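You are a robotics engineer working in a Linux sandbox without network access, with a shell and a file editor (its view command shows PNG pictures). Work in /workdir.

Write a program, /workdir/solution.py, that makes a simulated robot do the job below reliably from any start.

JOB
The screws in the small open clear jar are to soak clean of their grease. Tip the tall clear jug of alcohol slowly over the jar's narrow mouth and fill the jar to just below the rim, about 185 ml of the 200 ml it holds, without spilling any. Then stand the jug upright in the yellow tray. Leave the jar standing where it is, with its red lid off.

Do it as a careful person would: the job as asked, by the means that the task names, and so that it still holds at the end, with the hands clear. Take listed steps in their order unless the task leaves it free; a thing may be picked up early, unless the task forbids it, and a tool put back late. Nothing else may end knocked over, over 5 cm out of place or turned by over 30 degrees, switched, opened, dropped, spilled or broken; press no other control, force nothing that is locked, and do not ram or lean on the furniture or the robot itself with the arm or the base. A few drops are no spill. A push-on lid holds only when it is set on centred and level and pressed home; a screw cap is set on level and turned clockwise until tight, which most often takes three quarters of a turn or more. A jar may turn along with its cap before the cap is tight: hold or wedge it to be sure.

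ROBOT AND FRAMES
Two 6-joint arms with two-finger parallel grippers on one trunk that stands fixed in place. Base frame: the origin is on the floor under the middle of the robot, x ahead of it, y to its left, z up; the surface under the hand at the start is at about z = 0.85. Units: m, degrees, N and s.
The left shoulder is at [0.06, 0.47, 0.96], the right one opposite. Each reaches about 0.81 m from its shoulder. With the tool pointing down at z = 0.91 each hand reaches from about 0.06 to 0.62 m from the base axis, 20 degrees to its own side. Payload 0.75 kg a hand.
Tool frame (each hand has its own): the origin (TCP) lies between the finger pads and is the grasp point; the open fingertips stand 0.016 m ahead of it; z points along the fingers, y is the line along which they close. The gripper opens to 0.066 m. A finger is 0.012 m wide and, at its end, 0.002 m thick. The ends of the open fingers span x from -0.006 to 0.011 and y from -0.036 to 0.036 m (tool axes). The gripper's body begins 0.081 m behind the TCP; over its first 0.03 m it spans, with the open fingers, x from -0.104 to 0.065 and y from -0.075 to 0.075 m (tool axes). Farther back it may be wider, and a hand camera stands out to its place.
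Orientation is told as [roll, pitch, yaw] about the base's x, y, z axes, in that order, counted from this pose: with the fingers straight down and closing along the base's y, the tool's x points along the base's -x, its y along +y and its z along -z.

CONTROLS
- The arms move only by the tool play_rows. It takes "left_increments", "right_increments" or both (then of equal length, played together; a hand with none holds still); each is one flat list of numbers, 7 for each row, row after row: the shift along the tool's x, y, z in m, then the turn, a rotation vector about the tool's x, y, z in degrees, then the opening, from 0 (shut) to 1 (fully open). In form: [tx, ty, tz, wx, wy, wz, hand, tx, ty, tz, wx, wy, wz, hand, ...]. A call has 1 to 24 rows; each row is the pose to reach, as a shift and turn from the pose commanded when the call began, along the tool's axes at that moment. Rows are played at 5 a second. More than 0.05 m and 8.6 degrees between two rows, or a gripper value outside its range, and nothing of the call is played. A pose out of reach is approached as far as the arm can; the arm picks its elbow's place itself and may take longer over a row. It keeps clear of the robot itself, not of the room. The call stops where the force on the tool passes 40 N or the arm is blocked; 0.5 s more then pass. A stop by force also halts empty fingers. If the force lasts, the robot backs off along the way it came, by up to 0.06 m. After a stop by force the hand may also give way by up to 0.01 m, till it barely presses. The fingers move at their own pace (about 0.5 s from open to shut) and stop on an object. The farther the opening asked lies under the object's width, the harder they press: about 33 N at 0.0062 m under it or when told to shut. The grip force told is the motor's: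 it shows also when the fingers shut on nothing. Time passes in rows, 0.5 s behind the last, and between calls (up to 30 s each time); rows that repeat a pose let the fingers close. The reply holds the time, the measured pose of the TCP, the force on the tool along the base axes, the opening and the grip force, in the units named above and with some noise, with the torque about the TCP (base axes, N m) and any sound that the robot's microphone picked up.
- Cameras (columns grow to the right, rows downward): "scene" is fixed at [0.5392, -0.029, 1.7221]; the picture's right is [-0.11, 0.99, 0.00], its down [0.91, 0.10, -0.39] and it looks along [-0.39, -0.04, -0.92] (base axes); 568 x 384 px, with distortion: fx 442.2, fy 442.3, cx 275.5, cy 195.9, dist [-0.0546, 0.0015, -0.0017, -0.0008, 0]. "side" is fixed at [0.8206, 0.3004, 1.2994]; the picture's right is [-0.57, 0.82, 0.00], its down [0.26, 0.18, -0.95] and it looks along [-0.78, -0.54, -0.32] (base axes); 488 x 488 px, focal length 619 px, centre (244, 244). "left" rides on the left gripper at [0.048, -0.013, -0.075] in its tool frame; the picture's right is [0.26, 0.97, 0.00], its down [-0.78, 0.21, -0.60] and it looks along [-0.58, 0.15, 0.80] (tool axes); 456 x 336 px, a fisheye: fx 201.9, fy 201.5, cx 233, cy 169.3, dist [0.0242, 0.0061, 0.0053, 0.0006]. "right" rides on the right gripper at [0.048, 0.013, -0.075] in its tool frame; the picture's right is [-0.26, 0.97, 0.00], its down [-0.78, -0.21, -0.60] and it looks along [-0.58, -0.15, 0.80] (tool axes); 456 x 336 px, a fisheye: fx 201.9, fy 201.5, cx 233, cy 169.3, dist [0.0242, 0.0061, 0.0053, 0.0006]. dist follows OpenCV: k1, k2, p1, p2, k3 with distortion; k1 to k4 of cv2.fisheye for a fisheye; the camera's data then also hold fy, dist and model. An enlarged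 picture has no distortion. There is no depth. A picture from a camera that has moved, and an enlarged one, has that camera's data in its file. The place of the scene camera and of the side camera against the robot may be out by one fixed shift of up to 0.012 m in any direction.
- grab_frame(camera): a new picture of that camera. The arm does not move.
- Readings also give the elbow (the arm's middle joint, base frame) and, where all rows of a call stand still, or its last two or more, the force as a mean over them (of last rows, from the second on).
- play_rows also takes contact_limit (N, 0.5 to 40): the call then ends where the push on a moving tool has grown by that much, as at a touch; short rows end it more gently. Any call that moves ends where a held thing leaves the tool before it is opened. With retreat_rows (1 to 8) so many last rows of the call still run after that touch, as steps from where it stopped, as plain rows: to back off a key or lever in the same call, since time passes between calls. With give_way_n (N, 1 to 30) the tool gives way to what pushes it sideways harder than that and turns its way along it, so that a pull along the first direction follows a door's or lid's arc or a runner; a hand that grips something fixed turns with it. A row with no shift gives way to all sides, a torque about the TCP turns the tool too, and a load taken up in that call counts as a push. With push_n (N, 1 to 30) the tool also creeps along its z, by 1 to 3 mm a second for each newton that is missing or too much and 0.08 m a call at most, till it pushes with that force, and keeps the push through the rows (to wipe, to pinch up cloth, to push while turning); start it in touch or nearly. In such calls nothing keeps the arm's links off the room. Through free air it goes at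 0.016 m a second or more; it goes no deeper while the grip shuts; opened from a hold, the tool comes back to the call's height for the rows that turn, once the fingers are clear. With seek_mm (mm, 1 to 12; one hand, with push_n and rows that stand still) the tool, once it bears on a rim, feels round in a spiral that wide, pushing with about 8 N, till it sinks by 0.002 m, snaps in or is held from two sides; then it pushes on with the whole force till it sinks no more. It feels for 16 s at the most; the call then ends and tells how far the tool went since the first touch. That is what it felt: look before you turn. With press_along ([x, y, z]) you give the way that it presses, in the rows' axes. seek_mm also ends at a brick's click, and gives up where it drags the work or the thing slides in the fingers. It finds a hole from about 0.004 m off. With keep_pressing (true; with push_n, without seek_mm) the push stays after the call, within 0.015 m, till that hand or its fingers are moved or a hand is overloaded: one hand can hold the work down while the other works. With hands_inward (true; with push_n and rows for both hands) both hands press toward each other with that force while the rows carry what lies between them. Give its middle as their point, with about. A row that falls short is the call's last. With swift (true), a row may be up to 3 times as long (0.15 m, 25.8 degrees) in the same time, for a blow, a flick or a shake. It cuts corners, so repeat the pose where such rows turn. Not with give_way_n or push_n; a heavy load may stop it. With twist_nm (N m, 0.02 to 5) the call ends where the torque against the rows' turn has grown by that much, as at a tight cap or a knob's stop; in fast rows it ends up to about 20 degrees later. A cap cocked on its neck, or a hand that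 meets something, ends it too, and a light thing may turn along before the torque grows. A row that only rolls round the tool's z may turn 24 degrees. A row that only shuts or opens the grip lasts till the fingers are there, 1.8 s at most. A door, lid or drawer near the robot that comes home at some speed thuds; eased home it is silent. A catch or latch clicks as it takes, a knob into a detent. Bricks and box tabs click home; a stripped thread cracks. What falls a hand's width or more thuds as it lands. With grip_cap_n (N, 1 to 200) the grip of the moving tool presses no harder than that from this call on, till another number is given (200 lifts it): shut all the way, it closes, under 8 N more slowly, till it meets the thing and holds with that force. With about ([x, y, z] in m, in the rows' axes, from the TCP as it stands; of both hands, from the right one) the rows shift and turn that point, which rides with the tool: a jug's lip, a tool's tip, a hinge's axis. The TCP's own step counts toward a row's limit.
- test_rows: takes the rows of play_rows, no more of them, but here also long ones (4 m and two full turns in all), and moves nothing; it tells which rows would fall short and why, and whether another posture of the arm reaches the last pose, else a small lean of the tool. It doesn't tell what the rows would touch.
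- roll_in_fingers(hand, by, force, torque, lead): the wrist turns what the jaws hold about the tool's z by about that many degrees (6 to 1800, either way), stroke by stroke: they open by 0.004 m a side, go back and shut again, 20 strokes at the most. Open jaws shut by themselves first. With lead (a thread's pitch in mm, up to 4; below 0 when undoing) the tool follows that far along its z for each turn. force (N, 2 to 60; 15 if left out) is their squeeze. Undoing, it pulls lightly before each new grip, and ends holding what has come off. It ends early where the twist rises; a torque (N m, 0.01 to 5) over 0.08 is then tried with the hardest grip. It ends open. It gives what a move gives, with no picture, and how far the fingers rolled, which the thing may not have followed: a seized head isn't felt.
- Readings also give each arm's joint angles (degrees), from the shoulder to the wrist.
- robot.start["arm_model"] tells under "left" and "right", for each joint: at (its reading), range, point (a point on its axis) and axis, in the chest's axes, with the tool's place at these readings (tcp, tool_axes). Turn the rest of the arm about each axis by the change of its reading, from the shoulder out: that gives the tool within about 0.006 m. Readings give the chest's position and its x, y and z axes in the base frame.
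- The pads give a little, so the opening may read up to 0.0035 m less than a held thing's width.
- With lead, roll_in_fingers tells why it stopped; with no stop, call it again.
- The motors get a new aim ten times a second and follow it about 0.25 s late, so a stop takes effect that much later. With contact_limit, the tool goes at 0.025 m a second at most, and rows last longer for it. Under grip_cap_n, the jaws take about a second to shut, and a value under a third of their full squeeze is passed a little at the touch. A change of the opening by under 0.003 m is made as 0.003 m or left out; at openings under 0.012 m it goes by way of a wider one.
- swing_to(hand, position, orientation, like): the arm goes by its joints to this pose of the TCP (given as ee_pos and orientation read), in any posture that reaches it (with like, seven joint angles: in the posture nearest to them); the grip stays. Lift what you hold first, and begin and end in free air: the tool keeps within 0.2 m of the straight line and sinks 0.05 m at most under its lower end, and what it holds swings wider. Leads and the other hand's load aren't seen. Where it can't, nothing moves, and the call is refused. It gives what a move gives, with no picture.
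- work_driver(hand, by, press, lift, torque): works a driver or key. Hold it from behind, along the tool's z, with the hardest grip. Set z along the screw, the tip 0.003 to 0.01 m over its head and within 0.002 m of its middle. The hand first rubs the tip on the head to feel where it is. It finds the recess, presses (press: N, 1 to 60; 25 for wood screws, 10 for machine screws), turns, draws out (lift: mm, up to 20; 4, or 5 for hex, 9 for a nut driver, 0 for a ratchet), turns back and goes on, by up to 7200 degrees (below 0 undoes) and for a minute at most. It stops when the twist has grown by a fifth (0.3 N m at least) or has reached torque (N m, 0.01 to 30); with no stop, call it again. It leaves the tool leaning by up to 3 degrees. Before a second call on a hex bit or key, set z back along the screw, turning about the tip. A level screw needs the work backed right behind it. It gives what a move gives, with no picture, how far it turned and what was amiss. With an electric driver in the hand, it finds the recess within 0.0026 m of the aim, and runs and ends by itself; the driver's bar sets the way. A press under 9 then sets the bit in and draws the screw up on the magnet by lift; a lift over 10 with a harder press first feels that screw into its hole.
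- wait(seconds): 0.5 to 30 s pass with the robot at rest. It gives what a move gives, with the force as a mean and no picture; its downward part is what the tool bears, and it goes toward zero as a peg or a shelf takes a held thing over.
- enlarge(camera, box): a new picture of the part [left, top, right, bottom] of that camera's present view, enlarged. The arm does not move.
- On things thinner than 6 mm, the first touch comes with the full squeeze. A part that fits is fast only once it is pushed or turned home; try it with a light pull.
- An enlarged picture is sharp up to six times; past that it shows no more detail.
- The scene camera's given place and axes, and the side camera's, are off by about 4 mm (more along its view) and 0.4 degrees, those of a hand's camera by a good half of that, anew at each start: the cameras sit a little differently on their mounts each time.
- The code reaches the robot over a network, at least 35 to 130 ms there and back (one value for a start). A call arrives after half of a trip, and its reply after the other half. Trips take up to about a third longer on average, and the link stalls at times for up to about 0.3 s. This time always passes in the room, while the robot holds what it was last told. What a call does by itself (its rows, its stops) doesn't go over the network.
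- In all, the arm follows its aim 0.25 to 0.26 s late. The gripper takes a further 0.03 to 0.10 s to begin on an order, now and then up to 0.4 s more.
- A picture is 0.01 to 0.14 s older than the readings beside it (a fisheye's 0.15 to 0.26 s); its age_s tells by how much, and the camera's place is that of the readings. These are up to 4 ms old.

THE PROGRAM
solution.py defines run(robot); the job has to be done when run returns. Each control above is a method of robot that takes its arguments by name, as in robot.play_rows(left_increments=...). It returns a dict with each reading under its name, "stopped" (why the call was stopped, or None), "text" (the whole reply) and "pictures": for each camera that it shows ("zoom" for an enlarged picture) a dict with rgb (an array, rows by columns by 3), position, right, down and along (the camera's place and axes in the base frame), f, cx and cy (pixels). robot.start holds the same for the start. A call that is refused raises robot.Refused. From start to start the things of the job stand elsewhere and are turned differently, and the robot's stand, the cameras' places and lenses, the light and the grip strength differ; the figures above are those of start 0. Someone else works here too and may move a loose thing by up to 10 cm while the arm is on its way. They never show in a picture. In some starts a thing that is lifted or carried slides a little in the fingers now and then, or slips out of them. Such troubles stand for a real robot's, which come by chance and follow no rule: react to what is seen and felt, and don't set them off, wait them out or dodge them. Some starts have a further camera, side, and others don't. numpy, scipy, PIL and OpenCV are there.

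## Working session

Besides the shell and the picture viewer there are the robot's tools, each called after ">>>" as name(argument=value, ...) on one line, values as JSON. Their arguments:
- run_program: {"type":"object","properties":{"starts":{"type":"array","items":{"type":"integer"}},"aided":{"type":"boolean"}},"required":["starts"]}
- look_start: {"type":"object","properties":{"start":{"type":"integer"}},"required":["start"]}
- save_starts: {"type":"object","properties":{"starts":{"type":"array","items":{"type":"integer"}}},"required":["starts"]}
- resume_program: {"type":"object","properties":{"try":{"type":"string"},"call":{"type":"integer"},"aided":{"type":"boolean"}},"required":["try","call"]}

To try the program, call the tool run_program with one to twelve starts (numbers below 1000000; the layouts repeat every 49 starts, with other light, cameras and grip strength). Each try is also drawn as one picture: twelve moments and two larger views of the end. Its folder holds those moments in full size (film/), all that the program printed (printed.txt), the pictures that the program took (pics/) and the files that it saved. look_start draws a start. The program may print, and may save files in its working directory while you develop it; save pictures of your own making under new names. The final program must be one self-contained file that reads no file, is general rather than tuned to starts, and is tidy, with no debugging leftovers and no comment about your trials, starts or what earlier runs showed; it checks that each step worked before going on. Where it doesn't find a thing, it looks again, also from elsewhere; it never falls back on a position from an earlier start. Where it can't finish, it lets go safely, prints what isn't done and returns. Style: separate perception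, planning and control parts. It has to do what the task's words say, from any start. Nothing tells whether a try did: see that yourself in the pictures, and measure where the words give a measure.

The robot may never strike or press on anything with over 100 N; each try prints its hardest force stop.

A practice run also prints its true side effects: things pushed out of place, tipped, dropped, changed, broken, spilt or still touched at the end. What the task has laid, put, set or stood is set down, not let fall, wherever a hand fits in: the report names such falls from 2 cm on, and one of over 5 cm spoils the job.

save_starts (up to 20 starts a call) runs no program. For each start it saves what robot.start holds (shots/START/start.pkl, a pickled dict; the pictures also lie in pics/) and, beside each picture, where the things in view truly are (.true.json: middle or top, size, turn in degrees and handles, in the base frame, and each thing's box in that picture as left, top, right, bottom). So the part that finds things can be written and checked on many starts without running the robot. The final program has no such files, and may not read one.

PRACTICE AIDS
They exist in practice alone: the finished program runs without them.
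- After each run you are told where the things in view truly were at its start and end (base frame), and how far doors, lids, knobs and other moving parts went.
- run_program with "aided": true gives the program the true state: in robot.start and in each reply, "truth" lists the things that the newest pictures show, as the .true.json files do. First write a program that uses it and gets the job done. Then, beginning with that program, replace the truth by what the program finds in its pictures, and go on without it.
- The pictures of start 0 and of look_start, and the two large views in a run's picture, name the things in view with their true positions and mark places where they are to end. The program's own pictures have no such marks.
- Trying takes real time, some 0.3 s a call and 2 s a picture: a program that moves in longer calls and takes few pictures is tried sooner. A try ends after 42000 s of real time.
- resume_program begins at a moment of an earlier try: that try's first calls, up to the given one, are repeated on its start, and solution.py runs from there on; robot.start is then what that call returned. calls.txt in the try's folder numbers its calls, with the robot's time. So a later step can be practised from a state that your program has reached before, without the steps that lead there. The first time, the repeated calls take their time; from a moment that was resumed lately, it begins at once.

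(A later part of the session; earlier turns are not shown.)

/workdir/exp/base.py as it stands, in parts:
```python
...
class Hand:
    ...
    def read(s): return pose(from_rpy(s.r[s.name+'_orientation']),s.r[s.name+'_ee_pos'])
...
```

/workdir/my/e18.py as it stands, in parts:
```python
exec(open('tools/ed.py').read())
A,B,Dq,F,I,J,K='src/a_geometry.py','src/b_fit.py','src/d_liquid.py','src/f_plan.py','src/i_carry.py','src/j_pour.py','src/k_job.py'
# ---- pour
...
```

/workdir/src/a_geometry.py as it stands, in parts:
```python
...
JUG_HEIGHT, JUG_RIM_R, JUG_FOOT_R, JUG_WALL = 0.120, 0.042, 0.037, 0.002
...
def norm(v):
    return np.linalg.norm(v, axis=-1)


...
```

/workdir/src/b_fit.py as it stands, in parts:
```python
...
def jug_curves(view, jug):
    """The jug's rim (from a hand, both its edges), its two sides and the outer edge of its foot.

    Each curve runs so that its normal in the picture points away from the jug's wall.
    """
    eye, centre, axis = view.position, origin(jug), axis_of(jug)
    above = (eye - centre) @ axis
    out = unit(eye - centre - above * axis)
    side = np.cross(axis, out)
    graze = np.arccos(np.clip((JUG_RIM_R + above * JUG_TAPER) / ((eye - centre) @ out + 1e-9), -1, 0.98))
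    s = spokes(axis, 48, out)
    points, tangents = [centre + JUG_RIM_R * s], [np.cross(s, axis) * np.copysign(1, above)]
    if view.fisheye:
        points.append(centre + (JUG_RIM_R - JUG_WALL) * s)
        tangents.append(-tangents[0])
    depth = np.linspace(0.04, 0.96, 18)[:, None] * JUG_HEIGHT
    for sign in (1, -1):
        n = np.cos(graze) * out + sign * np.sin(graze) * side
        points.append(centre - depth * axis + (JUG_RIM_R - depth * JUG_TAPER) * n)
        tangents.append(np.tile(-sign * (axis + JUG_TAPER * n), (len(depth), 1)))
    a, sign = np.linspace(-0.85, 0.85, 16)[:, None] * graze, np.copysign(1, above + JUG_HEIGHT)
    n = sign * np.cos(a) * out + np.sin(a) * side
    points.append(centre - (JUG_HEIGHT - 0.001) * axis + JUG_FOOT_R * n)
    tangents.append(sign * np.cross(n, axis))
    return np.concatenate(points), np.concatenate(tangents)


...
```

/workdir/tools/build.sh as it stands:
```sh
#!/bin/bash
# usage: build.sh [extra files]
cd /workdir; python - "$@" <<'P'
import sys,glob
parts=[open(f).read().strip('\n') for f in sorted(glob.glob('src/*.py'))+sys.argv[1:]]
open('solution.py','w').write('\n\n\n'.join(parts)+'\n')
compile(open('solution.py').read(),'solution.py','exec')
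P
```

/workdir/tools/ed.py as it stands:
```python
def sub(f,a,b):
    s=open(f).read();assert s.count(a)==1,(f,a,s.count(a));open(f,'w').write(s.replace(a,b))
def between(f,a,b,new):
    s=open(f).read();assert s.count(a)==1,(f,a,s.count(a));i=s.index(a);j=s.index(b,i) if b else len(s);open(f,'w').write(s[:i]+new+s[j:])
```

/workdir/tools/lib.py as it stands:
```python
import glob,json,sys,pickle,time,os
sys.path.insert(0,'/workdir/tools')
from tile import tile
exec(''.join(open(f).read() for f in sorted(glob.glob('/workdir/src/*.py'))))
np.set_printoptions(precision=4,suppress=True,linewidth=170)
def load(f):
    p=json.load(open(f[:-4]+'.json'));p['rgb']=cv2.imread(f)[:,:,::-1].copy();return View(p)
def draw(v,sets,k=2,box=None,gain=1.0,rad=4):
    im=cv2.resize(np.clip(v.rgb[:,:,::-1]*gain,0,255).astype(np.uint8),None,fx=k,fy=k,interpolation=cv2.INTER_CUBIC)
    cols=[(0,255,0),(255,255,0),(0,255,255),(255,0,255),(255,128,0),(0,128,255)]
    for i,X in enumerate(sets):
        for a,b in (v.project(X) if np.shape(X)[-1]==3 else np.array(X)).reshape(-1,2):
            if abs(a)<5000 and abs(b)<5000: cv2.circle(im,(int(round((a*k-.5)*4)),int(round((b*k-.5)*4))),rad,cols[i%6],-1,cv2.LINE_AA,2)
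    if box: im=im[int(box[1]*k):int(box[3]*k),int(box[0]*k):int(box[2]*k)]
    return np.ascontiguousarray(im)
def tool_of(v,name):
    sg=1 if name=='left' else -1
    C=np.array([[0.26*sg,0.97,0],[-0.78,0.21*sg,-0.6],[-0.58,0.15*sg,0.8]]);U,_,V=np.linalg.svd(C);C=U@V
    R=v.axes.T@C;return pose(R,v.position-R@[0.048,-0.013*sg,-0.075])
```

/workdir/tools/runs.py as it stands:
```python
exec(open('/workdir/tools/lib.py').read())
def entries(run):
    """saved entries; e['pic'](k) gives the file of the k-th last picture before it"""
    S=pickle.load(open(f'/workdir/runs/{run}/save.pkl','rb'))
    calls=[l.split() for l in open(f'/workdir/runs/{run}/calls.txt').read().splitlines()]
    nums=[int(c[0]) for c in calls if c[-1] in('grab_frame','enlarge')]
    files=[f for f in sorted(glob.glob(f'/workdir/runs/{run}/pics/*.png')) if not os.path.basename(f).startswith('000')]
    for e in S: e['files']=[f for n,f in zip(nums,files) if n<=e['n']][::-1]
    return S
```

```bash
cd /workdir; cat src/j_pour.py src/k_job.py; cat exp/dev4.py
```

```text
# ================================================================ control: the pour

WANTED_ML, ENOUGH_ML, BRIMFUL_ML = 184.0, 178.0, 198.0
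FIRST_PORTION_ML, SAFE_PORTION_ML, DREGS_ML, VOLUME_MARGIN = 115.0, 45.0, 25.0, 5.0
SURFACE_FOUND, LEVEL_FOUND = 0.18, 0.1
FAR, NEAR = 0.032, 0.008


class Filling:
    """What is known of the liquid.

    ml is in the jar, and seen tells whether a camera has confirmed that. totals lists each sighting of the jug's
    level as the millilitres in both vessels and how clearly the level showed.
    """

    def __init__(self):
        self.ml, self.seen, self.run_out, self.totals = 0.0, True, False, []

    def note_surfaces(self, surfaces):
        self.totals += [(jug_volume(depth) + self.ml, clearness) for depth, clearness in surfaces
                        if clearness > SURFACE_FOUND]

    def in_jug(self):
        """Millilitres in the jug, erring high: then the flow starts late rather than early."""
        totals, clearness = np.array(self.totals).T
        return consensus(totals, 3 / clearness)[0] - self.ml + VOLUME_MARGIN

    def full(self):
        return self.ml >= ENOUGH_ML

    def ended(self):
        return self.full() or self.run_out

    def next_portion(self):
        """First the greater part, then what is missing; only half of that while the level is not seen."""
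        if FIRST_PORTION_ML - self.ml > SAFE_PORTION_ML:
            return FIRST_PORTION_ML - self.ml
        missing = WANTED_ML - self.ml
        return missing if self.seen or missing < SAFE_PORTION_ML else missing / 2


class Pour:
    """Tips the jug over the jar while the other hand's camera watches.

    ring is the jar's ring in the pouring arm's frame, seen_ring the same in the watching arm's frame.
    """

    def __init__(self, carrier, filling, failed_yaws):
        self.carrier, self.filling, self.failed_yaws = carrier, filling, failed_yaws
        self.arm, self.watcher = carrier.arm, carrier.other
        self.plan = self.wide = self.ring = self.seen_ring = self.volume = None

    def brim(self):
        return tilt_holding(self.volume)

    def look_for_jar(self):
        """Takes the jar's new place if the scene camera shows it elsewhere."""
        robot, bench = self.arm.robot, self.carrier.bench
        scene = take_picture(robot, "scene")
        jar = find_jar(scene, lambda point, reach: enlarge(robot, "scene", scene, point, reach))
        if jar is not None and 0.005 < norm(jar - bench.jar) < 0.13:
            bench.jar = jar

    def choose_direction(self):
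        """Plans the pour, and once more with the vertical as the arm will read it there."""
        carrier, bench, grip = self.carrier, self.carrier.bench, self.carrier.grip
        jar = bench.jar + carrier.offset
        grip.up = carrier.up_at(pose(TOOL_DOWN, jar))
        for again in (False, True):
            if again:
                grip.up = carrier.up_at(grip.skewed(self.plan.skew).tool(self.plan.stage))
            self.plan = plan_pour(grip, self.watcher.links, jar, self.brim(), bench.clutter.room, LEAST_EASE,
                                  self.failed_yaws)
            if self.plan is None:
                raise Setback("the jar is out of reach")

    def take_places(self):
        """Brings the jug to its waiting place and the other hand to where it sees the jar."""
        carrier, bench = self.carrier, self.carrier.bench
        carrier.grip = carrier.grip.skewed(self.plan.skew)
        carrier.carry(self.plan.stage)
        self.watcher.swing(self.plan.watch)
        self.wide = self.watcher.look()
        ring, share = fit_ring(self.closer(bench.jar, 0.12), standing(bench.jar), 0.075, 0.03, 0.1)
        if share > 0.3:
            ring, share = fit_ring(self.closer(origin(ring), 0.05), ring, 0.006, 0.015, 0.1)
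        if share < JAR_FOUND:
            raise Setback("the jar is not where it stood")
        self.ring = standing(bench.jar + carrier.offset, carrier.grip.up)
        self.seen_ring = pose(turn_onto(UP, axis_of(ring)) @ turn(UP, self.plan.yaw), origin(ring))

    def closer(self, point, reach):
        return enlarge(self.arm.robot, self.watcher.name, self.wide, point, reach)

    def sight_from_side(self, reach):
        jug = self.carrier.jug()
        guess = self.seen_ring @ inverse(facing(self.ring, jug)) @ jug
        middle = 0.75 * apply(guess, -0.5 * JUG_HEIGHT * UP) + 0.25 * origin(self.seen_ring)
        zoom = self.closer(middle, 0.095 + reach / 2)
        ring, share = fit_ring(zoom, self.seen_ring)
        if share < 0.35 or norm(origin(ring) - origin(self.seen_ring)) > 0.008:
            raise Setback("the jar has moved")
        return Sighting(zoom, self.seen_ring, guess, reach)

    def sight_from_above(self, sighting, beside, reach):
        bench, yaw = self.carrier.bench, self.plan.yaw
        middle = bench.jar + turn(UP, yaw) @ sighting.at(beside)[:3] - 0.065 * heading(yaw)
        zoom = enlarge(self.arm.robot, "scene", bench.overview, middle, 0.095 + reach / 2)
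        return sighting.from_above(zoom, bench.jar, yaw, beside, reach + 0.008)

    def measure(self, reach):
        """Updates the ring's pose, searching so far from what is expected; tells whether the cameras agree.

        Three cameras and the arm's own readings vote on the lip's sideways offset and on the tilt.
        """
        view = self.carrier.check_hold()
        jug, up = self.carrier.jug(), axis_of(self.ring)
        expected, sighting = lip_state(self.ring, jug), self.sight_from_side(reach)
        if sighting.quality < 0.28 or norm((sighting.at(expected[1]) - expected)[:3]) > reach + 0.004:
            return False
        offsets = [(expected[1], 0.4 * reach), (sighting.state[1], 0.008)]
        tilts = [(expected[3], 0.3 + 40 * reach), (sighting.state[3], 0.9)]
        from_hand = sighting.from_hand(view, jug, up)
        if from_hand is not None:
            offsets.append((from_hand, 0.0035))
        beside, tilt, quality = self.sight_from_above(sighting, expected[1], reach)
        if quality > 0.25:
            offsets.append((beside, 0.002 if quality > 0.45 else 0.004))
        if quality > 0.45:
            tilts.append((tilt, 0.6))
        beside, agree = consensus(*zip(*offsets))
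        state = np.append(sighting.at(beside)[:3], consensus(*zip(*tilts))[0])
        self.ring = ring_for(state, jug, up)
        return bool(agree[2:].any() and agree.sum() > 1)

    def locate(self, reach):
        if not (self.measure(reach) or self.measure(max(reach, 2 * NEAR))):
            raise Setback("the cameras do not agree on where the lip is")

    def line_up(self):
        """Brings the lip down over the mouth, at a tilt safely short of pouring."""
        yaw, brim = self.plan.yaw, self.brim()
        self.carrier.carry(approach_pose(self.ring, yaw, brim))
        self.locate(FAR)
        for short, raised in LINE_UP:
            jug = pouring_pose(self.ring, yaw, brim - short, brim, raised)
            self.arm.move(self.carrier.grip.tool(jug), 0.02, 4.0)
            self.locate(NEAR)

    def tilts(self, tools):
        return angle_between(axis_of(self.ring), axis_of(np.asarray(tools) @ self.carrier.grip.held))

    def take_stock(self, amount, doubt):
        """Books an amount as poured, and puts that right by the level that the watching camera shows."""
        self.volume -= amount
        self.filling.ml += amount
        views = []
        for _ in range(4):
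            views.append(self.closer(apply(self.seen_ring, -0.015 * UP), 0.055))
            time.sleep(0.08)
        ml, clearness = jar_content(views, self.seen_ring, self.filling.ml, doubt)
        self.filling.seen = clearness > LEVEL_FOUND
        if self.filling.seen:
            self.filling.ml = ml

    def portion(self, wanted):
        """Pours in one steady move that ends with the flow cut off, reads the level and returns the tool's poses."""
        carrier, start = self.carrier, self.arm.pose
        tools = carrier.grip.tool(plan_portion(self.ring, self.plan.yaw, self.volume, self.tilts(start), wanted))
        if self.arm.links.ease(tools).min() < -2:
            raise Setback("the pour is out of reach")
        try:
            self.arm.follow(tools)
        except Setback:
            amount = max(self.volume - jug_holds(self.tilts(self.arm.pose)), 0.0)
            if carrier.holding():
                self.stop_flow()
            self.take_stock(amount, 40.0)
            raise
        self.take_stock(poured(self.volume, self.tilts([start, *tools])), 12.0)
        return [start, *tools]

    def stop_flow(self):
        """Tips the jug back about its lip from wherever it is, rising so that its wall stays clear of the jar."""
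        up, jug = axis_of(self.ring), self.carrier.jug()
        lip, back = lip_of(jug, up), turn(np.cross(axis_of(jug), up), CUT_OFF_TILT * CUT_OFF)
        self.arm.follow(pose(back, lip - back @ lip + np.outer(0.01 * CUT_OFF, up)) @ self.arm.pose)

    def fill(self):
        """Pours in portions till the level is right or the jug has run out.

        The jug may give in the fingers as it tips, so what is left in it is reckoned from how it sits afterwards.
        """
        for _ in range(5):
            volume = self.volume
            tools = self.portion(self.filling.next_portion())
            self.filling.run_out = self.volume < DREGS_ML
            if self.filling.ended():
                return
            self.locate(NEAR)
            self.volume = volume - poured(volume, self.tilts(tools))
        raise Setback("the level in the jar does not rise")

    def withdraw(self):
        """Raises the jug off the jar and sends the watching hand away."""
        if self.carrier.holding() and self.ring is not None:
            self.arm.recover()
            self.carrier.track()
            self.carrier.carry(self.plan.stage, checked=False)
        self.watcher.park()

    def run(self):
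        """Fills the jar; where the cameras fail to guide the lip, it tries from another direction."""
        for last in (False, False, True):
            self.volume, self.ring = self.filling.in_jug(), None
            self.look_for_jar()
            self.choose_direction()
            try:
                self.take_places()
                self.line_up()
                return self.fill()
            except Setback as setback:
                if isinstance(setback, Slip) or not self.carrier.holding():
                    raise
                self.failed_yaws.append(self.plan.yaw)
                if last or self.filling.ended():
                    raise
                print("Pouring from another direction, because", setback)
            finally:
                self.withdraw()
# ================================================================ control: the job

MOST_LEGS, MOST_SETBACKS = 14, 7
USUAL_JUG_ML = 290.0


class Job:
    def __init__(self, robot):
        self.robot = robot
        self.arms = {name: Arm(robot, name) for name in ("left", "right")}
        self.filling, self.in_tray, self.dropped = Filling(), False, False
        self.hints, self.failures, self.failed_yaws, self.carrier = [], Counter(), [], None

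    def ended(self):
        return self.filling.ended() and self.in_tray

    def step(self):
        """Looks over the bench and, unless the job has ended, takes the jug one leg further."""
        arms = list(self.arms.values())
        bench = survey(self.robot, arms, self.hints)
        self.in_tray = bench.in_tray(bench.jug, -0.008)
        if self.ended():
            return
        brim = tilt_holding(self.filling.in_jug() if self.filling.totals else USUAL_JUG_ML)
        leg = plan_leg([arm.links for arm in arms], bench, brim, self.filling.ended(), self.failures)
        if leg is None:
            raise Setback("no hand reaches far enough")
        other = next(arm for arm in arms if arm.name != leg.name)
        self.carrier, self.in_tray = Carrier(self.arms[leg.name], other, bench), False
        self.travel(leg, self.carrier)

    def travel(self, leg, carrier):
        """Picks the jug up, pours if the leg says so, and stands it; what fails is noted for the next plan."""
        part = "take"
        try:
            jug, surfaces = carrier.reach_for(leg.lean)
            self.filling.note_surfaces(surfaces)
            if leg.pours and not self.filling.totals:
                raise Setback("the level in the jug does not show")
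            carrier.pick_up(jug)
            if leg.pours:
                part = "pour"
                Pour(carrier, self.filling, self.failed_yaws).run()
                part = "take"
            self.hints = [carrier.set_down(carrier.to_tray() if leg.to_tray else carrier.to_spot(leg.spot_costs))]
        except Setback as setback:
            self.failures[part, leg.name, leg.lean] += not (isinstance(setback, Slip) or carrier.lost())
            raise

    def free_hands(self):
        """Stands a jug that is still held on the bench and draws the fingers out; tells whether that worked."""
        carrier = self.carrier
        for _ in range(3):
            self.dropped = self.dropped or bool(carrier and carrier.lost())
            try:
                if carrier and carrier.holding():
                    carrier.other.park()
                    carrier.arm.recover()
                    carrier.track()
                    carrier.rise()
                    self.hints = [carrier.set_down(carrier.to_spot(checked=False))]
                elif carrier and carrier.round_wall:
                    self.hints = [origin(carrier.jug()) * [1, 1, 0] + (TABLE_Z + JUG_HEIGHT) * UP]
                    carrier.let_go()
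                for arm in self.arms.values():
                    arm.park()
                return True
            except Setback as setback:
                print("The hands are not yet free, because", setback)
        return False

    def report(self):
        filling, amount = self.filling, f"about {self.filling.ml:.0f} ml"
        faults = [text for holds, text in (
            (not filling.full(), f"Not done: the jar holds only {amount}."),
            (filling.run_out and not filling.full(), "The jug has no more to give."),
            (filling.ml > BRIMFUL_ML, "Not as asked: the jar is full to the brim and may have run over."),
            (not filling.seen, f"Not confirmed: the level in the jar did not show; {amount} is only reckoned."),
            (self.dropped, "Not as asked: the jug slipped out of the fingers, and alcohol may have been spilt."),
            (not self.in_tray, "Not done: the jug is not seen standing in the tray.")) if holds]
        print("\n".join(faults) or f"Done: the jar holds {amount} and the jug stands in the tray.")


def run(robot):
    job, setbacks = Job(robot), 0
    for _ in range(MOST_LEGS):
        try:
            job.step()
        except Setback as setback:
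            print("A step failed, because", setback)
            setbacks += 1
            if not job.free_hands() or setbacks == MOST_SETBACKS:
                break
        if job.ended():
            break
    else:
        job.free_hands()
    job.report()
# ---- dev instrumentation
import time as _time, pickle as _pickle, os as _os, traceback as _tb
np.set_printoptions(precision=4,suppress=True,linewidth=200)
try: START=int(_os.getcwd().split('start')[-1])
except Exception: START=-1
_log=open('log.txt','w');_T=[0.0,0]
def log(*a):
    print('%5.1f #%d'%tuple(_T),*a,file=_log);_log.flush()
def mm(v): return np.round(np.asarray(v)*1000,1)
def st(s): return '[%5.1f %5.1f %5.1f %5.1f]'%(s[0]*1e3,s[1]*1e3,s[2]*1e3-15.5,s[3])
class Logged:
    def __init__(s,robot): s._r=robot;s.start=robot.start;s.Refused=robot.Refused;s.t0=_time.time();s.last=robot.start
    def __getattr__(s,k):
        def call(**kw):
            r=getattr(s._r,k)(**kw);_T[1]+=1;s.last=r
            if r.get('t'): _T[0]=r['t']
            return r
        return call
def thing(r,name):
    for t in r.get('truth',[]):
        if t['name']==name: return t
def wrap(owner,name,after):
    f=owner[name] if isinstance(owner,dict) else getattr(owner,name)
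    def g(*a,**k):
        t=_time.process_time()
        try: r=f(*a,**k)
        except Setback as e:
            log(name,'SETBACK',e);raise
        x=after(r,*a)
        if x is not None: log(name,x,'(%.2fs)'%(_time.process_time()-t))
        return r
    if isinstance(owner,dict): owner[name]=g
    else: setattr(owner,name,g)
G=globals();SAVE=[]
def keep(kind,**k):
    SAVE.append(dict(kind=kind,t=_T[0],n=_T[1],**k))
def dump(): _pickle.dump(SAVE,open('save.pkl','wb'))
def _wet(b,robot):
    for dx in (-0.07,0.07): enlarge(robot,'scene',b.overview,b.jar*[1,1,0]+[dx,0,0.85],0.085);keep('wet',jar=b.jar)
    dump();return ''
wrap(G,'survey',lambda b,*a:_wet(b,a[0])+f'jug {mm(b.jug)} jar {mm(b.jar)} tray {mm(origin(b.tray))}')
wrap(G,'plan_leg',lambda l,*a:l and f'{l.name} lean {l.lean} pours {l.pours} tray {l.to_tray} cost {l.cost:.1f}')
wrap(G,'search_jug',lambda r,v,g,*a:(keep('fit_jug',guess=g[len(g)//2],fit=r[0],q=r[1]),None if not v.fisheye else f'{mm(origin(r[0])-origin(g[0]))} lean {angle_between(axis_of(r[0]),axis_of(g[0])):.1f} q {r[1]:.2f}')[1])
wrap(G,'jug_surface',lambda r,v,j:(keep('surface',jug=j,r=r),f'{mm(r[0])} V {jug_volume(r[0]):.0f} score {r[1]:.2f}')[1])
wrap(G,'search_held_jug',lambda r,v,g,*a:f'{mm(origin(r[0])-origin(g))} q {r[1]:.2f}')
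wrap(G,'find_tray',lambda r,v,*a:f'{mm(origin(r[0]))} share {r[1]:.2f} ')
wrap(Carrier,'track',lambda r,c:(keep('track',jug=c.jug(),tool=c.arm.pose),f'centre {mm(origin(c.grip.held))} axis {np.round(axis_of(c.grip.held),3)} depth {mm(c.grip.depth())} q {c.quality:.2f} gap {c.arm.gap} tilt {angle_between(axis_of(c.jug()),c.grip.up):.1f} '+str((thing(c.arm.robot.last,"alcohol jug") or {}).get("tilt","")))[1])
wrap(Carrier,'reach_for',lambda r,c,*a:f'offset {mm(c.offset)} up {c.grip.up}')
wrap(Carrier,'set_down',lambda r,c,j:f'at {mm(r)} vs plan {mm(r+c.offset-origin(j))}')
wrap(Carrier,'let_go',lambda r,c:'')
wrap(Arm,'follow',lambda r,a,p,*k:f'{a.name} n {len(p)} err {mm(origin(a.pose)-origin(p[-1]))} {separation(a.pose,p[-1])[1]:.1f} ease {a.links.ease(np.array(p)).min():.0f} z {a.pose[2,3]:.4f} F {norm(a.robot.last[a.name+"_contact_force"]):.0f}')
wrap(Pour,'take_places',lambda r,p:f'yaw {p.plan.yaw} skew {p.plan.skew} brim {p.brim():.1f} seen {mm(origin(p.seen_ring)-p.carrier.bench.jar)} {axis_of(p.seen_ring)} eye {wrapped(azimuth(p.wide.position-origin(p.seen_ring))-p.plan.yaw):.0f} {norm(p.wide.position-origin(p.seen_ring)):.2f}')
_M={}
def _side(r,p,reach):
    _M.clear();_M['exp']=lip_state(p.ring,p.carrier.jug());_M['obs']=r.state;_M['q']=r.quality
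    keep('side',ring=p.seen_ring,exp=_M['exp'],obs=_M['obs'])
wrap(Pour,'sight_from_side',_side)
wrap(Sighting,'from_hand',lambda r,*a:_M.update(hand=r))
wrap(Sighting,'from_above',lambda r,*a:_M.update(above=r))
def _m(r,p,*a):
    jug=p.carrier.jug();s=lip_state(p.ring,jug)
    keep('measure',yaw=p.plan.yaw,held=p.carrier.grip.held,up=p.carrier.grip.up,sag=p.arm.sag,command=p.arm.command,volume=p.volume,wide={k:v for k,v in vars(p.wide).items() if k!='rgb'},jar=p.carrier.bench.jar,ring=p.seen_ring,state=s,jug=jug,myring=p.ring,**_M)
    sl=np.radians(90-s[3])-JUG_TAPER;c=(s[2]-RING_TO_MOUTH-(JAR_NECK_R+s[0])*np.tan(sl))*np.cos(sl)
    votes='hand '+('-' if _M.get('hand') is None else '%.1f'%(_M['hand']*1e3))+(' above %.1f %.1f q%.2f'%(_M['above'][0]*1e3,*_M['above'][1:]) if 'above' in _M else '')
    true=(thing(p.arm.robot.last,"alcohol jug") or {}).get("tilt","")
    return f'{int(r)} exp {st(_M["exp"])} obs {st(_M["obs"])} q{_M["q"]:.2f} -> {st(s)} gap {c*1e3:.1f} {votes} true {true}'
wrap(Pour,'measure',_m)
def _pp(r,ring,yaw,volume,start,wanted):
    t=angle_between(axis_of(ring),axis_of(r));keep('portion',volume=volume,start=start,wanted=wanted,tilts=t,amount=wanted)
    return f'V {volume:.0f} brim {tilt_holding(volume):.1f} start {start:.1f} peak {t.max():.1f} rows {len(t)} amount {wanted:.0f}'
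wrap(G,'plan_portion',_pp)
wrap(G,'jar_content',lambda r,views,ring,exp,doubt:(keep('level',ring=ring,expected=exp,result=r,count=len(views)),dump(),f'expected {exp:.0f} seen {r[0]:.0f} level {np.interp(r[0],JAR_VOLUMES,LEVELS)*1e3:.1f} clear {r[1]:.2f}')[2])
def _withdraw(p):
    if p.carrier.holding() and p.ring is not None:
        p.arm.recover();p.carrier.track();log('tilt after %.1f'%p.tilts(p.arm.pose))
        p.carrier.carry(p.plan.stage,checked=False)
        p.closer(apply(p.seen_ring,-0.015*UP),0.055);keep('calm',ring=p.seen_ring)
    p.watcher.park()
Pour.withdraw=_withdraw
_play=Arm.play
def _p(a,c):
    q0=a.links.joints(a.pose);c0=a.links.joints(a.command);_play(a,c)
    SAVE.append(dict(kind='play',t=_T[0],n=_T[1],name=a.name,q0=q0,c0=c0,c=a.links.joints(np.array(c)),q=a.links.joints(a.pose),gap=a.gap,read=a.robot.last[a.name+'_joint angles'],force=a.robot.last[a.name+'_contact_force']))
Arm.play=_p
_run=run
def run(robot):
    robot=Logged(robot)
    try: _run(robot)
    except Exception:
        log(_tb.format_exc());print(_tb.format_exc()[-600:])
    keep('end');dump();log('end real %.0f'%(_time.time()-robot.t0))
```

```bash
cd /workdir; cat my/t10.py; cat my/t8.py; ls shots | tr '\n' ' '
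```

```text
exec(open('tools/runs.py').read())
# survey jug quality on recorded zooms, old vs new outline
qs=[]
for run in sorted(os.listdir('runs')):
    if run[:3] not in('015','016'): continue
    E=entries(run);seen=set()
    for e in E:
        if e['kind']=='fit_jug' and e['files'] and e['q']>0.5 and angle_between(axis_of(e['fit']),UP)<2 and e['files'][0] not in seen:
            v=load(e['files'][0])
            if not v.fisheye and v.dist is None and v.position[2]>1.5 and norm(v.project(origin(e['guess'])-0.05*UP)-[v.width/2,v.height/2])<25:
                seen.add(e['files'][0]);j,q=fit_jug(v,e['guess'],0.012,*v.doubt())
                qs.append((e['q'],q,norm((v.at_height(origin(j),.97)-v.at_height(origin(e['fit']),.97)))*1e3))
qs=np.array(qs);print(len(qs),np.percentile(qs,[0,5,50,95,100],axis=0))
exec(open('tools/lib.py').read())
cam=sys.argv[1];ims=[]
for s in map(int,sys.argv[2:]):
    f=f'shots/{s}/pics/000_{cam}.png'
    if not os.path.exists(f): continue
    v=load(f);T={}
    for g in glob.glob(f'shots/{s}/pics/*.true.json'):
        for t in json.load(open(g))['things']: T[t['name']]=t
    jug=np.array(T['alcohol jug']['centre'])+[0,0,.06];jar=np.array(T['screw jar']['centre']);jar[2]=.917;tr=T['kitting tray']
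    t0=time.time()
    R=[fit_ring(v,standing(c),0.008) for c in jar_candidates(v)]
    J=[fit_jug(v,standing(c),0.02,0.0,0.01) for c in jug_candidates(v)]
    tray,q=find_tray(v);t0=time.time()-t0
    fm=lambda L,true:' '.join(('[%.2f]' if norm(origin(a)[:2]-true[:2])<0.03 else '%.2f')%b for a,b in L)
    print(s,'jar',fm(R,jar),'| jug',fm(J,jug),'| tray %.2f'%q,np.round((origin(tray)-tr['centre']-[0,0,.015])*1000),np.round((azimuth(tray[:3,0])-tr['yaw']+90)%180-90),'t %.1f'%t0)
    if len(ims)<12:
        c=Clutter(v,jug,jar);im=np.clip(from_above(v,v.rgb,0.86),0,255)[:,:,::-1].astype(np.uint8).copy()
        im[c.distance==0]=im[c.distance==0]//2+np.uint8([100,0,100]);im[np.abs(c.distance-0.06)<0.0015]=(0,255,0);ims.append(im[::-1,::-1].copy())
cv2.imwrite('my/a.png',tile(ims,3,600))
0 1 10 11 12 13 14 15 16 17 18 19 2 20 21 22 23 24 25 26 27 28 29 3 30 31 32 33 34 35 36 37 38 4 5 6 7 8 9 
```

```bash
cd /workdir; python - <<'P'
exec(open('tools/ed.py').read())
sub('src/b_fit.py','''    """The jug's rim (from a hand, both its edges), its two sides and the outer edge of its foot.
''','''    """The jug's rim (both its edges where they show), its two sides and the outer edge of its foot.
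''')
sub('src/b_fit.py','''    if view.fisheye:
        points.append(centre + (JUG_RIM_R - JUG_WALL) * s)''','''    if view.fisheye or (axis[2] > 0.97 and above > 0.45 * norm(eye - centre)):
        points.append(centre + (JUG_RIM_R - JUG_WALL) * s)''')
P
tools/build.sh exp/dev4.py; head -5 tools/lib.py; (timeout 500 python my/t10.py &  timeout 500 python my/t8.py scene 17 21 22 33 34 35 36 28 ; wait)
```

```text
import glob,json,sys,pickle,time,os
sys.path.insert(0,'/workdir/tools')
from tile import tile
exec(''.join(open(f).read() for f in sorted(glob.glob('/workdir/src/*.py'))))
np.set_printoptions(precision=4,suppress=True,linewidth=170)
17 jar [1.00] 0.29 0.04 | jug 0.21 [0.79] 0.36 0.36 [0.79] | tray 0.86 [-3. -2. -2.] -1.0 t 1.5
21 jar [0.92] 0.18 0.15 | jug [0.56] 0.18 0.16 0.32 0.14 | tray 1.00 [19. 12. -0.] -1.0 t 1.3
22 jar [1.00] 0.36 0.28 | jug [0.72] 0.10 0.10 0.10 0.10 | tray 0.99 [ 9. -6. -6.] 0.0 t 1.3
33 jar [0.90] 0.17 0.14 | jug [0.76] [0.77] 0.27 0.58 0.33 | tray 1.00 [  1. -10.   7.] -0.0 t 1.2
34 jar [0.86] 0.18 0.24 | jug [0.57] 0.31 0.30 0.29 0.24 | tray 0.59 [-8. 11. -1.] 2.0 t 1.2
35 jar [0.86] 0.26 0.18 | jug [0.70] 0.24 0.18 0.28 0.42 | tray 0.89 [-8.  2. -0.] 0.0 t 1.3
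36 jar [0.97] 0.12 0.14 | jug [0.59] 0.22 0.20 0.35 0.16 | tray 0.88 [ -2. -11.  -0.] 1.0 t 1.2
28 jar [1.00] 0.14 0.25 | jug [0.81] 0.38 0.28 0.26 0.26 | tray 0.62 [-2.  8. -3.] 0.0 t 1.3
79 [[0.587  0.587  0.    ]
 [0.6295 0.6295 0.    ]
 [0.7587 0.7587 0.    ]
 [0.8064 0.8064 0.    ]
 [0.8185 0.8185 0.    ]]
```

```bash
cd /workdir; cat my/j4.py | head -40; (timeout 550 python my/j4.py 0 > my/o0.txt & timeout 550 python my/j4.py 1 > my/o1.txt; wait); wc -l my/o0.txt my/o1.txt; grep -E "_(17|22|33|34)" my/o0.txt my/o1.txt | head -50
```

```text
exec(open('tools/runs.py').read())
D=pickle.load(open('my/ds.pkl','rb'))
part=int(sys.argv[1]);atts=sorted({d['att'] for d in D})[part::2]
out={}
for att in atts:
  ring=None
  for d in [d for d in D if d['att']==att]:
    jug=d['m']['jug'];v=load(d['side']);r=d['m']['ring']
    if ring is None: ring=ring_for(d['m']['exp'],jug,axis_of(d['m']['myring']))
    seen_ring=pose(turn_onto(UP,axis_of(r))@turn(UP,d['yaw']),origin(r));reach=0.024 if d['k']==0 else 0.008
    exp=lip_state(ring,jug);guess=seen_ring@inverse(facing(ring,jug))@jug
    S=Sighting(v,seen_ring,guess,reach)
    hand=S.from_hand(load(d['hand']),jug,axis_of(ring))
    ab=S.from_above(load(d['above']),d['jar'],d['yaw'],exp[1],reach+0.008) if d['above'] else (0,0,0)
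    first=d['k']==0
    vals=[(exp[1],0.012 if first else 0.004),(S.state[1],0.008)]+([(hand,0.0035)] if hand is not None else [])+([(ab[0],0.002 if ab[2]>0.42 else 0.004)] if ab[2]>0.25 else [])
    b,ag=consensus(*zip(*vals))
    tl=[(exp[3],1.5 if first else 0.8),(S.state[3],0.9)]+([(ab[1],0.6)] if ab[2]>0.45 else [])
    t,ag2=consensus(*zip(*tl))
    new=S.at(b);new[3]=t;ch=new-exp
    new[[0,2]]=exp[[0,2]]+(1 if first else 0.8)*ch[[0,2]]
    ring=ring_for(new,jug,axis_of(ring))
    print('%-11s q%.2f d[%5.1f %5.1f] b: e%5.1f s%5.1f h%5s a%5.1f q%.2f ->%5.1f %-4s t: e%.1f s%.1f a%.1f ->%.1f %s'%(d['id'],S.quality,ch[0]*1e3,ch[2]*1e3,exp[1]*1e3,S.state[1]*1e3,'-' if hand is None else '%.1f'%(hand*1e3),ab[0]*1e3,ab[2],b*1e3,''.join(str(int(x)) for x in ag),exp[3],S.state[3],ab[1],t,d['true'] or ''),flush=True)
   92 my/o0.txt
  103 my/o1.txt
  195 total
my/o0.txt:016_17:147  q0.50 d[ -8.4   0.2] b: e -0.9 s -7.6 h -5.5 a -7.9 q0.30 -> -6.4 1111 t: e51.2 s51.8 a51.6 ->51.6 
my/o0.txt:016_17:151  q0.62 d[ -2.7  -1.5] b: e-15.1 s-15.1 h-14.0 a-16.4 q0.35 ->-15.0 1111 t: e53.1 s54.6 a53.8 ->53.8 
my/o0.txt:016_17:155  q0.63 d[ -2.6  -0.3] b: e -5.6 s -6.9 h -5.0 a -7.1 q0.37 -> -5.9 1111 t: e55.7 s57.2 a55.7 ->56.4 
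my/o0.txt:016_17:157  q0.63 d[ -0.3   0.1] b: e -5.8 s -6.7 h -5.0 a  0.0 q0.00 -> -5.5 111  t: e56.4 s57.2 a0.0 ->56.7 
my/o0.txt:016_22:103  q0.50 d[  5.1   6.7] b: e  3.7 s -5.4 h    - a  4.6 q0.55 ->  4.0 111  t: e54.8 s54.6 a55.7 ->55.3 
my/o0.txt:016_22:107  q0.55 d[  1.5  -0.4] b: e  0.1 s-14.9 h    - a  2.2 q0.55 ->  1.0 111  t: e56.5 s56.9 a56.8 ->56.8 
my/o0.txt:016_22:110  q0.58 d[  0.7  -0.4] b: e  0.8 s-11.8 h    - a  2.2 q0.55 ->  1.2 111  t: e56.8 s56.3 a56.8 ->56.7 
my/o0.txt:016_22:210  q0.44 d[  2.4 -11.2] b: e -1.3 s  3.4 h -2.0 a  5.8 q0.31 ->  1.5 1111 t: e48.3 s47.2 a45.5 ->47.5 
my/o0.txt:016_22:214  q0.44 d[  0.2   0.8] b: e  3.1 s  4.3 h  0.0 a  7.7 q0.31 ->  3.3 1111 t: e48.5 s48.2 a46.3 ->48.4 
my/o0.txt:016_22:218  q0.50 d[  0.4  -0.1] b: e  3.6 s -7.3 h  2.0 a  6.8 q0.34 ->  3.1 1111 t: e50.5 s51.3 a47.8 ->50.8 
my/o0.txt:016_22:225  q0.50 d[  0.5  -3.0] b: e  1.1 s -6.4 h  1.5 a  0.0 q0.00 ->  0.6 111  t: e58.3 s58.0 a0.0 ->58.2 
my/o0.txt:016_33:76   q0.35 d[ -1.6   7.5] b: e  1.8 s -2.2 h  4.0 a  3.1 q0.45 ->  3.1 1111 t: e56.9 s55.6 a55.6 ->56.0 
my/o0.txt:016_33:80   q0.49 d[  2.2   0.6] b: e  0.6 s  0.5 h  3.0 a  1.7 q0.46 ->  1.8 1111 t: e57.1 s57.1 a56.8 ->56.9 
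my/o0.txt:016_33:84   q0.52 d[  1.4   0.2] b: e  0.2 s -0.3 h  2.5 a  0.4 q0.47 ->  0.8 1111 t: e59.4 s59.5 a59.2 ->59.3 
my/o0.txt:016_33:91   q0.49 d[  1.0  -1.1] b: e -0.6 s -2.9 h  1.0 a  0.0 q0.00 -> -0.0 111  t: e60.3 s60.1 a0.0 ->60.2 
my/o0.txt:016_33:98   q0.48 d[  1.2  -0.8] b: e  1.4 s -1.3 h  3.0 a  0.0 q0.00 ->  1.9 111  t: e64.1 s63.8 a0.0 ->64.0 
my/o0.txt:016_34:162  q0.33 d[  0.2  -0.2] b: e -1.3 s  6.6 h  0.0 a  0.0 q0.00 ->  0.9 111  t: e48.3 s50.1 a0.0 ->49.7 
my/o0.txt:016_34:164  q0.32 d[ -0.1  -0.1] b: e  0.9 s  6.7 h -0.5 a  0.0 q0.00 ->  0.7 111  t: e49.6 s50.1 a0.0 ->49.8 
my/o0.txt:016_34:259  q0.56 d[ -3.5   1.5] b: e -4.6 s-11.8 h-11.0 a-11.9 q0.44 ->-11.6 1111 t: e48.0 s50.5 a49.3 ->49.8 
my/o0.txt:016_34:262  q0.64 d[ -1.3   1.8] b: e  4.9 s  1.2 h  7.5 a  0.0 q0.00 ->  5.9 111  t: e52.4 s53.7 a0.0 ->52.9 
my/o0.txt:016_34:264  q0.63 d[  0.1   0.7] b: e  6.0 s  0.7 h  7.5 a  0.0 q0.00 ->  6.2 111  t: e52.9 s53.6 a0.0 ->53.2 
my/o0.txt:016_34:410  q0.53 d[ -9.1   2.0] b: e -0.6 s-16.1 h    - a -8.1 q0.54 -> -8.3 111  t: e42.1 s46.3 a44.7 ->44.9 
my/o0.txt:016_34:413  q0.59 d[  1.0  -0.2] b: e  3.5 s -5.9 h    - a  0.0 q0.00 ->  1.6 11   t: e47.1 s49.0 a0.0 ->47.9 
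my/o0.txt:016_34:416  q0.59 d[  1.0  -1.8] b: e  1.4 s -4.7 h    - a  1.4 q0.56 ->  1.1 111  t: e48.0 s48.5 a46.5 ->48.2 
my/o0.txt:016_34:420  q0.67 d[ -1.7   1.0] b: e -2.2 s-10.7 h    - a -0.4 q0.57 -> -1.2 111  t: e48.6 s49.3 a47.1 ->48.9 
my/o0.txt:016_34:423  q0.67 d[ -0.3   0.3] b: e -1.3 s-10.8 h    - a -0.5 q0.57 -> -1.1 111  t: e48.9 s49.4 a47.1 ->49.1 
my/o1.txt:016_17:113  q0.33 d[ -3.5   7.1] b: e -1.4 s  9.3 h -4.5 a -7.1 q0.58 -> -5.7 1111 t: e50.9 s52.9 a54.0 ->53.4 
my/o1.txt:016_17:117  q0.54 d[ -0.5   5.5] b: e-23.3 s-15.3 h-26.0 a-26.0 q0.58 ->-25.2 1111 t: e54.5 s54.8 a55.6 ->55.1 
my/o1.txt:016_17:120  q0.58 d[  0.0   0.8] b: e-25.2 s-15.4 h-26.0 a-26.3 q0.58 ->-25.6 1111 t: e55.1 s54.8 a55.6 ->55.3 
my/o1.txt:016_17:181  q0.38 d[ -2.0  12.7] b: e -0.5 s  3.8 h -6.0 a -4.4 q0.55 -> -4.4 1111 t: e51.3 s53.5 a54.5 ->53.9 
my/o1.txt:016_17:185  q0.48 d[  0.5   1.7] b: e  0.8 s  4.5 h -4.0 a -2.7 q0.55 -> -2.2 1111 t: e56.6 s56.6 a57.6 ->57.1 
my/o1.txt:016_17:189  q0.50 d[  0.8   1.5] b: e  1.4 s  6.6 h -2.5 a -0.5 q0.58 -> -0.4 1111 t: e59.3 s58.8 a59.9 ->59.5 
my/o1.txt:016_17:196  q0.50 d[  0.2   3.4] b: e  1.9 s  6.2 h -3.5 a  0.0 q0.00 -> -0.5 111  t: e68.0 s67.8 a0.0 ->67.9 
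my/o1.txt:016_17:199  q0.50 d[  0.2   0.5] b: e -0.5 s  6.0 h -3.5 a -0.8 q0.57 -> -1.1 1111 t: e67.9 s67.9 a68.3 ->68.1 
my/o1.txt:016_22:76   q0.52 d[  2.3   2.2] b: e  1.0 s-19.2 h    - a -0.5 q0.55 -> -1.6 111  t: e53.9 s57.8 a55.2 ->55.0 
my/o1.txt:016_22:80   q0.63 d[  0.9   0.0] b: e  6.3 s-12.0 h    - a  8.1 q0.55 ->  6.8 111  t: e55.2 s58.0 a55.3 ->55.2 
my/o1.txt:016_22:83   q0.64 d[  0.2  -0.0] b: e  6.9 s-12.0 h    - a  8.0 q0.56 ->  6.8 111  t: e55.2 s57.9 a55.2 ->55.2 
my/o1.txt:016_22:179  q0.49 d[ -1.2   0.2] b: e  0.2 s 15.2 h    - a  0.2 q0.53 ->  1.1 111  t: e47.5 s46.4 a48.3 ->47.7 
my/o1.txt:016_22:183  q0.49 d[  3.5   0.2] b: e  4.9 s 17.0 h    - a  4.8 q0.52 ->  5.4 111  t: e49.6 s48.5 a50.3 ->49.7 
my/o1.txt:016_22:186  q0.49 d[  0.4   0.1] b: e  5.4 s 17.6 h    - a  4.7 q0.52 ->  5.5 111  t: e49.7 s48.6 a50.3 ->49.8 
my/o1.txt:016_33:39   q0.43 d[ -2.6   7.1] b: e  1.5 s  9.9 h  6.0 a  4.8 q0.54 ->  5.3 1111 t: e47.2 s47.0 a47.0 ->47.0 
my/o1.txt:016_33:43   q0.52 d[  2.1   2.9] b: e  1.1 s  1.6 h  1.5 a  0.1 q0.55 ->  0.6 1111 t: e51.6 s51.2 a50.8 ->51.1 
my/o1.txt:016_33:47   q0.60 d[  1.9  -0.0] b: e -0.6 s  0.7 h  0.5 a -0.7 q0.54 -> -0.4 1111 t: e53.9 s54.0 a53.5 ->53.7 
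my/o1.txt:016_33:54   q0.50 d[  2.5  -0.6] b: e -1.0 s  1.3 h  0.5 a  0.0 q0.00 ->  0.0 111  t: e62.7 s62.9 a0.0 ->62.8 
my/o1.txt:016_33:57   q0.50 d[  0.5  -1.2] b: e  0.0 s  4.9 h  1.5 a  0.1 q0.57 ->  0.5 1111 t: e62.8 s62.6 a61.5 ->62.1 
my/o1.txt:016_34:131  q0.53 d[ -5.7   0.1] b: e -0.6 s-16.4 h    - a -8.3 q0.52 -> -8.5 111  t: e48.2 s51.8 a50.5 ->50.6 
my/o1.txt:016_34:135  q0.58 d[ -0.0  -0.8] b: e -6.3 s-13.9 h    - a -6.6 q0.53 -> -6.9 111  t: e51.5 s53.3 a51.4 ->51.8 
my/o1.txt:016_34:137  q0.57 d[ -0.2  -0.9] b: e -6.9 s-13.8 h    - a  0.0 q0.00 -> -8.3 11   t: e51.8 s53.3 a0.0 ->52.5 
my/o1.txt:016_34:227  q0.52 d[ -3.0   0.3] b: e -1.7 s-16.3 h    - a -8.8 q0.47 -> -9.1 111  t: e48.1 s52.1 a49.7 ->49.4 
my/o1.txt:016_34:230  q0.58 d[ -0.9   0.3] b: e -0.2 s -8.4 h    - a  0.0 q0.00 -> -1.9 11   t: e50.3 s52.8 a0.0 ->50.3 
```

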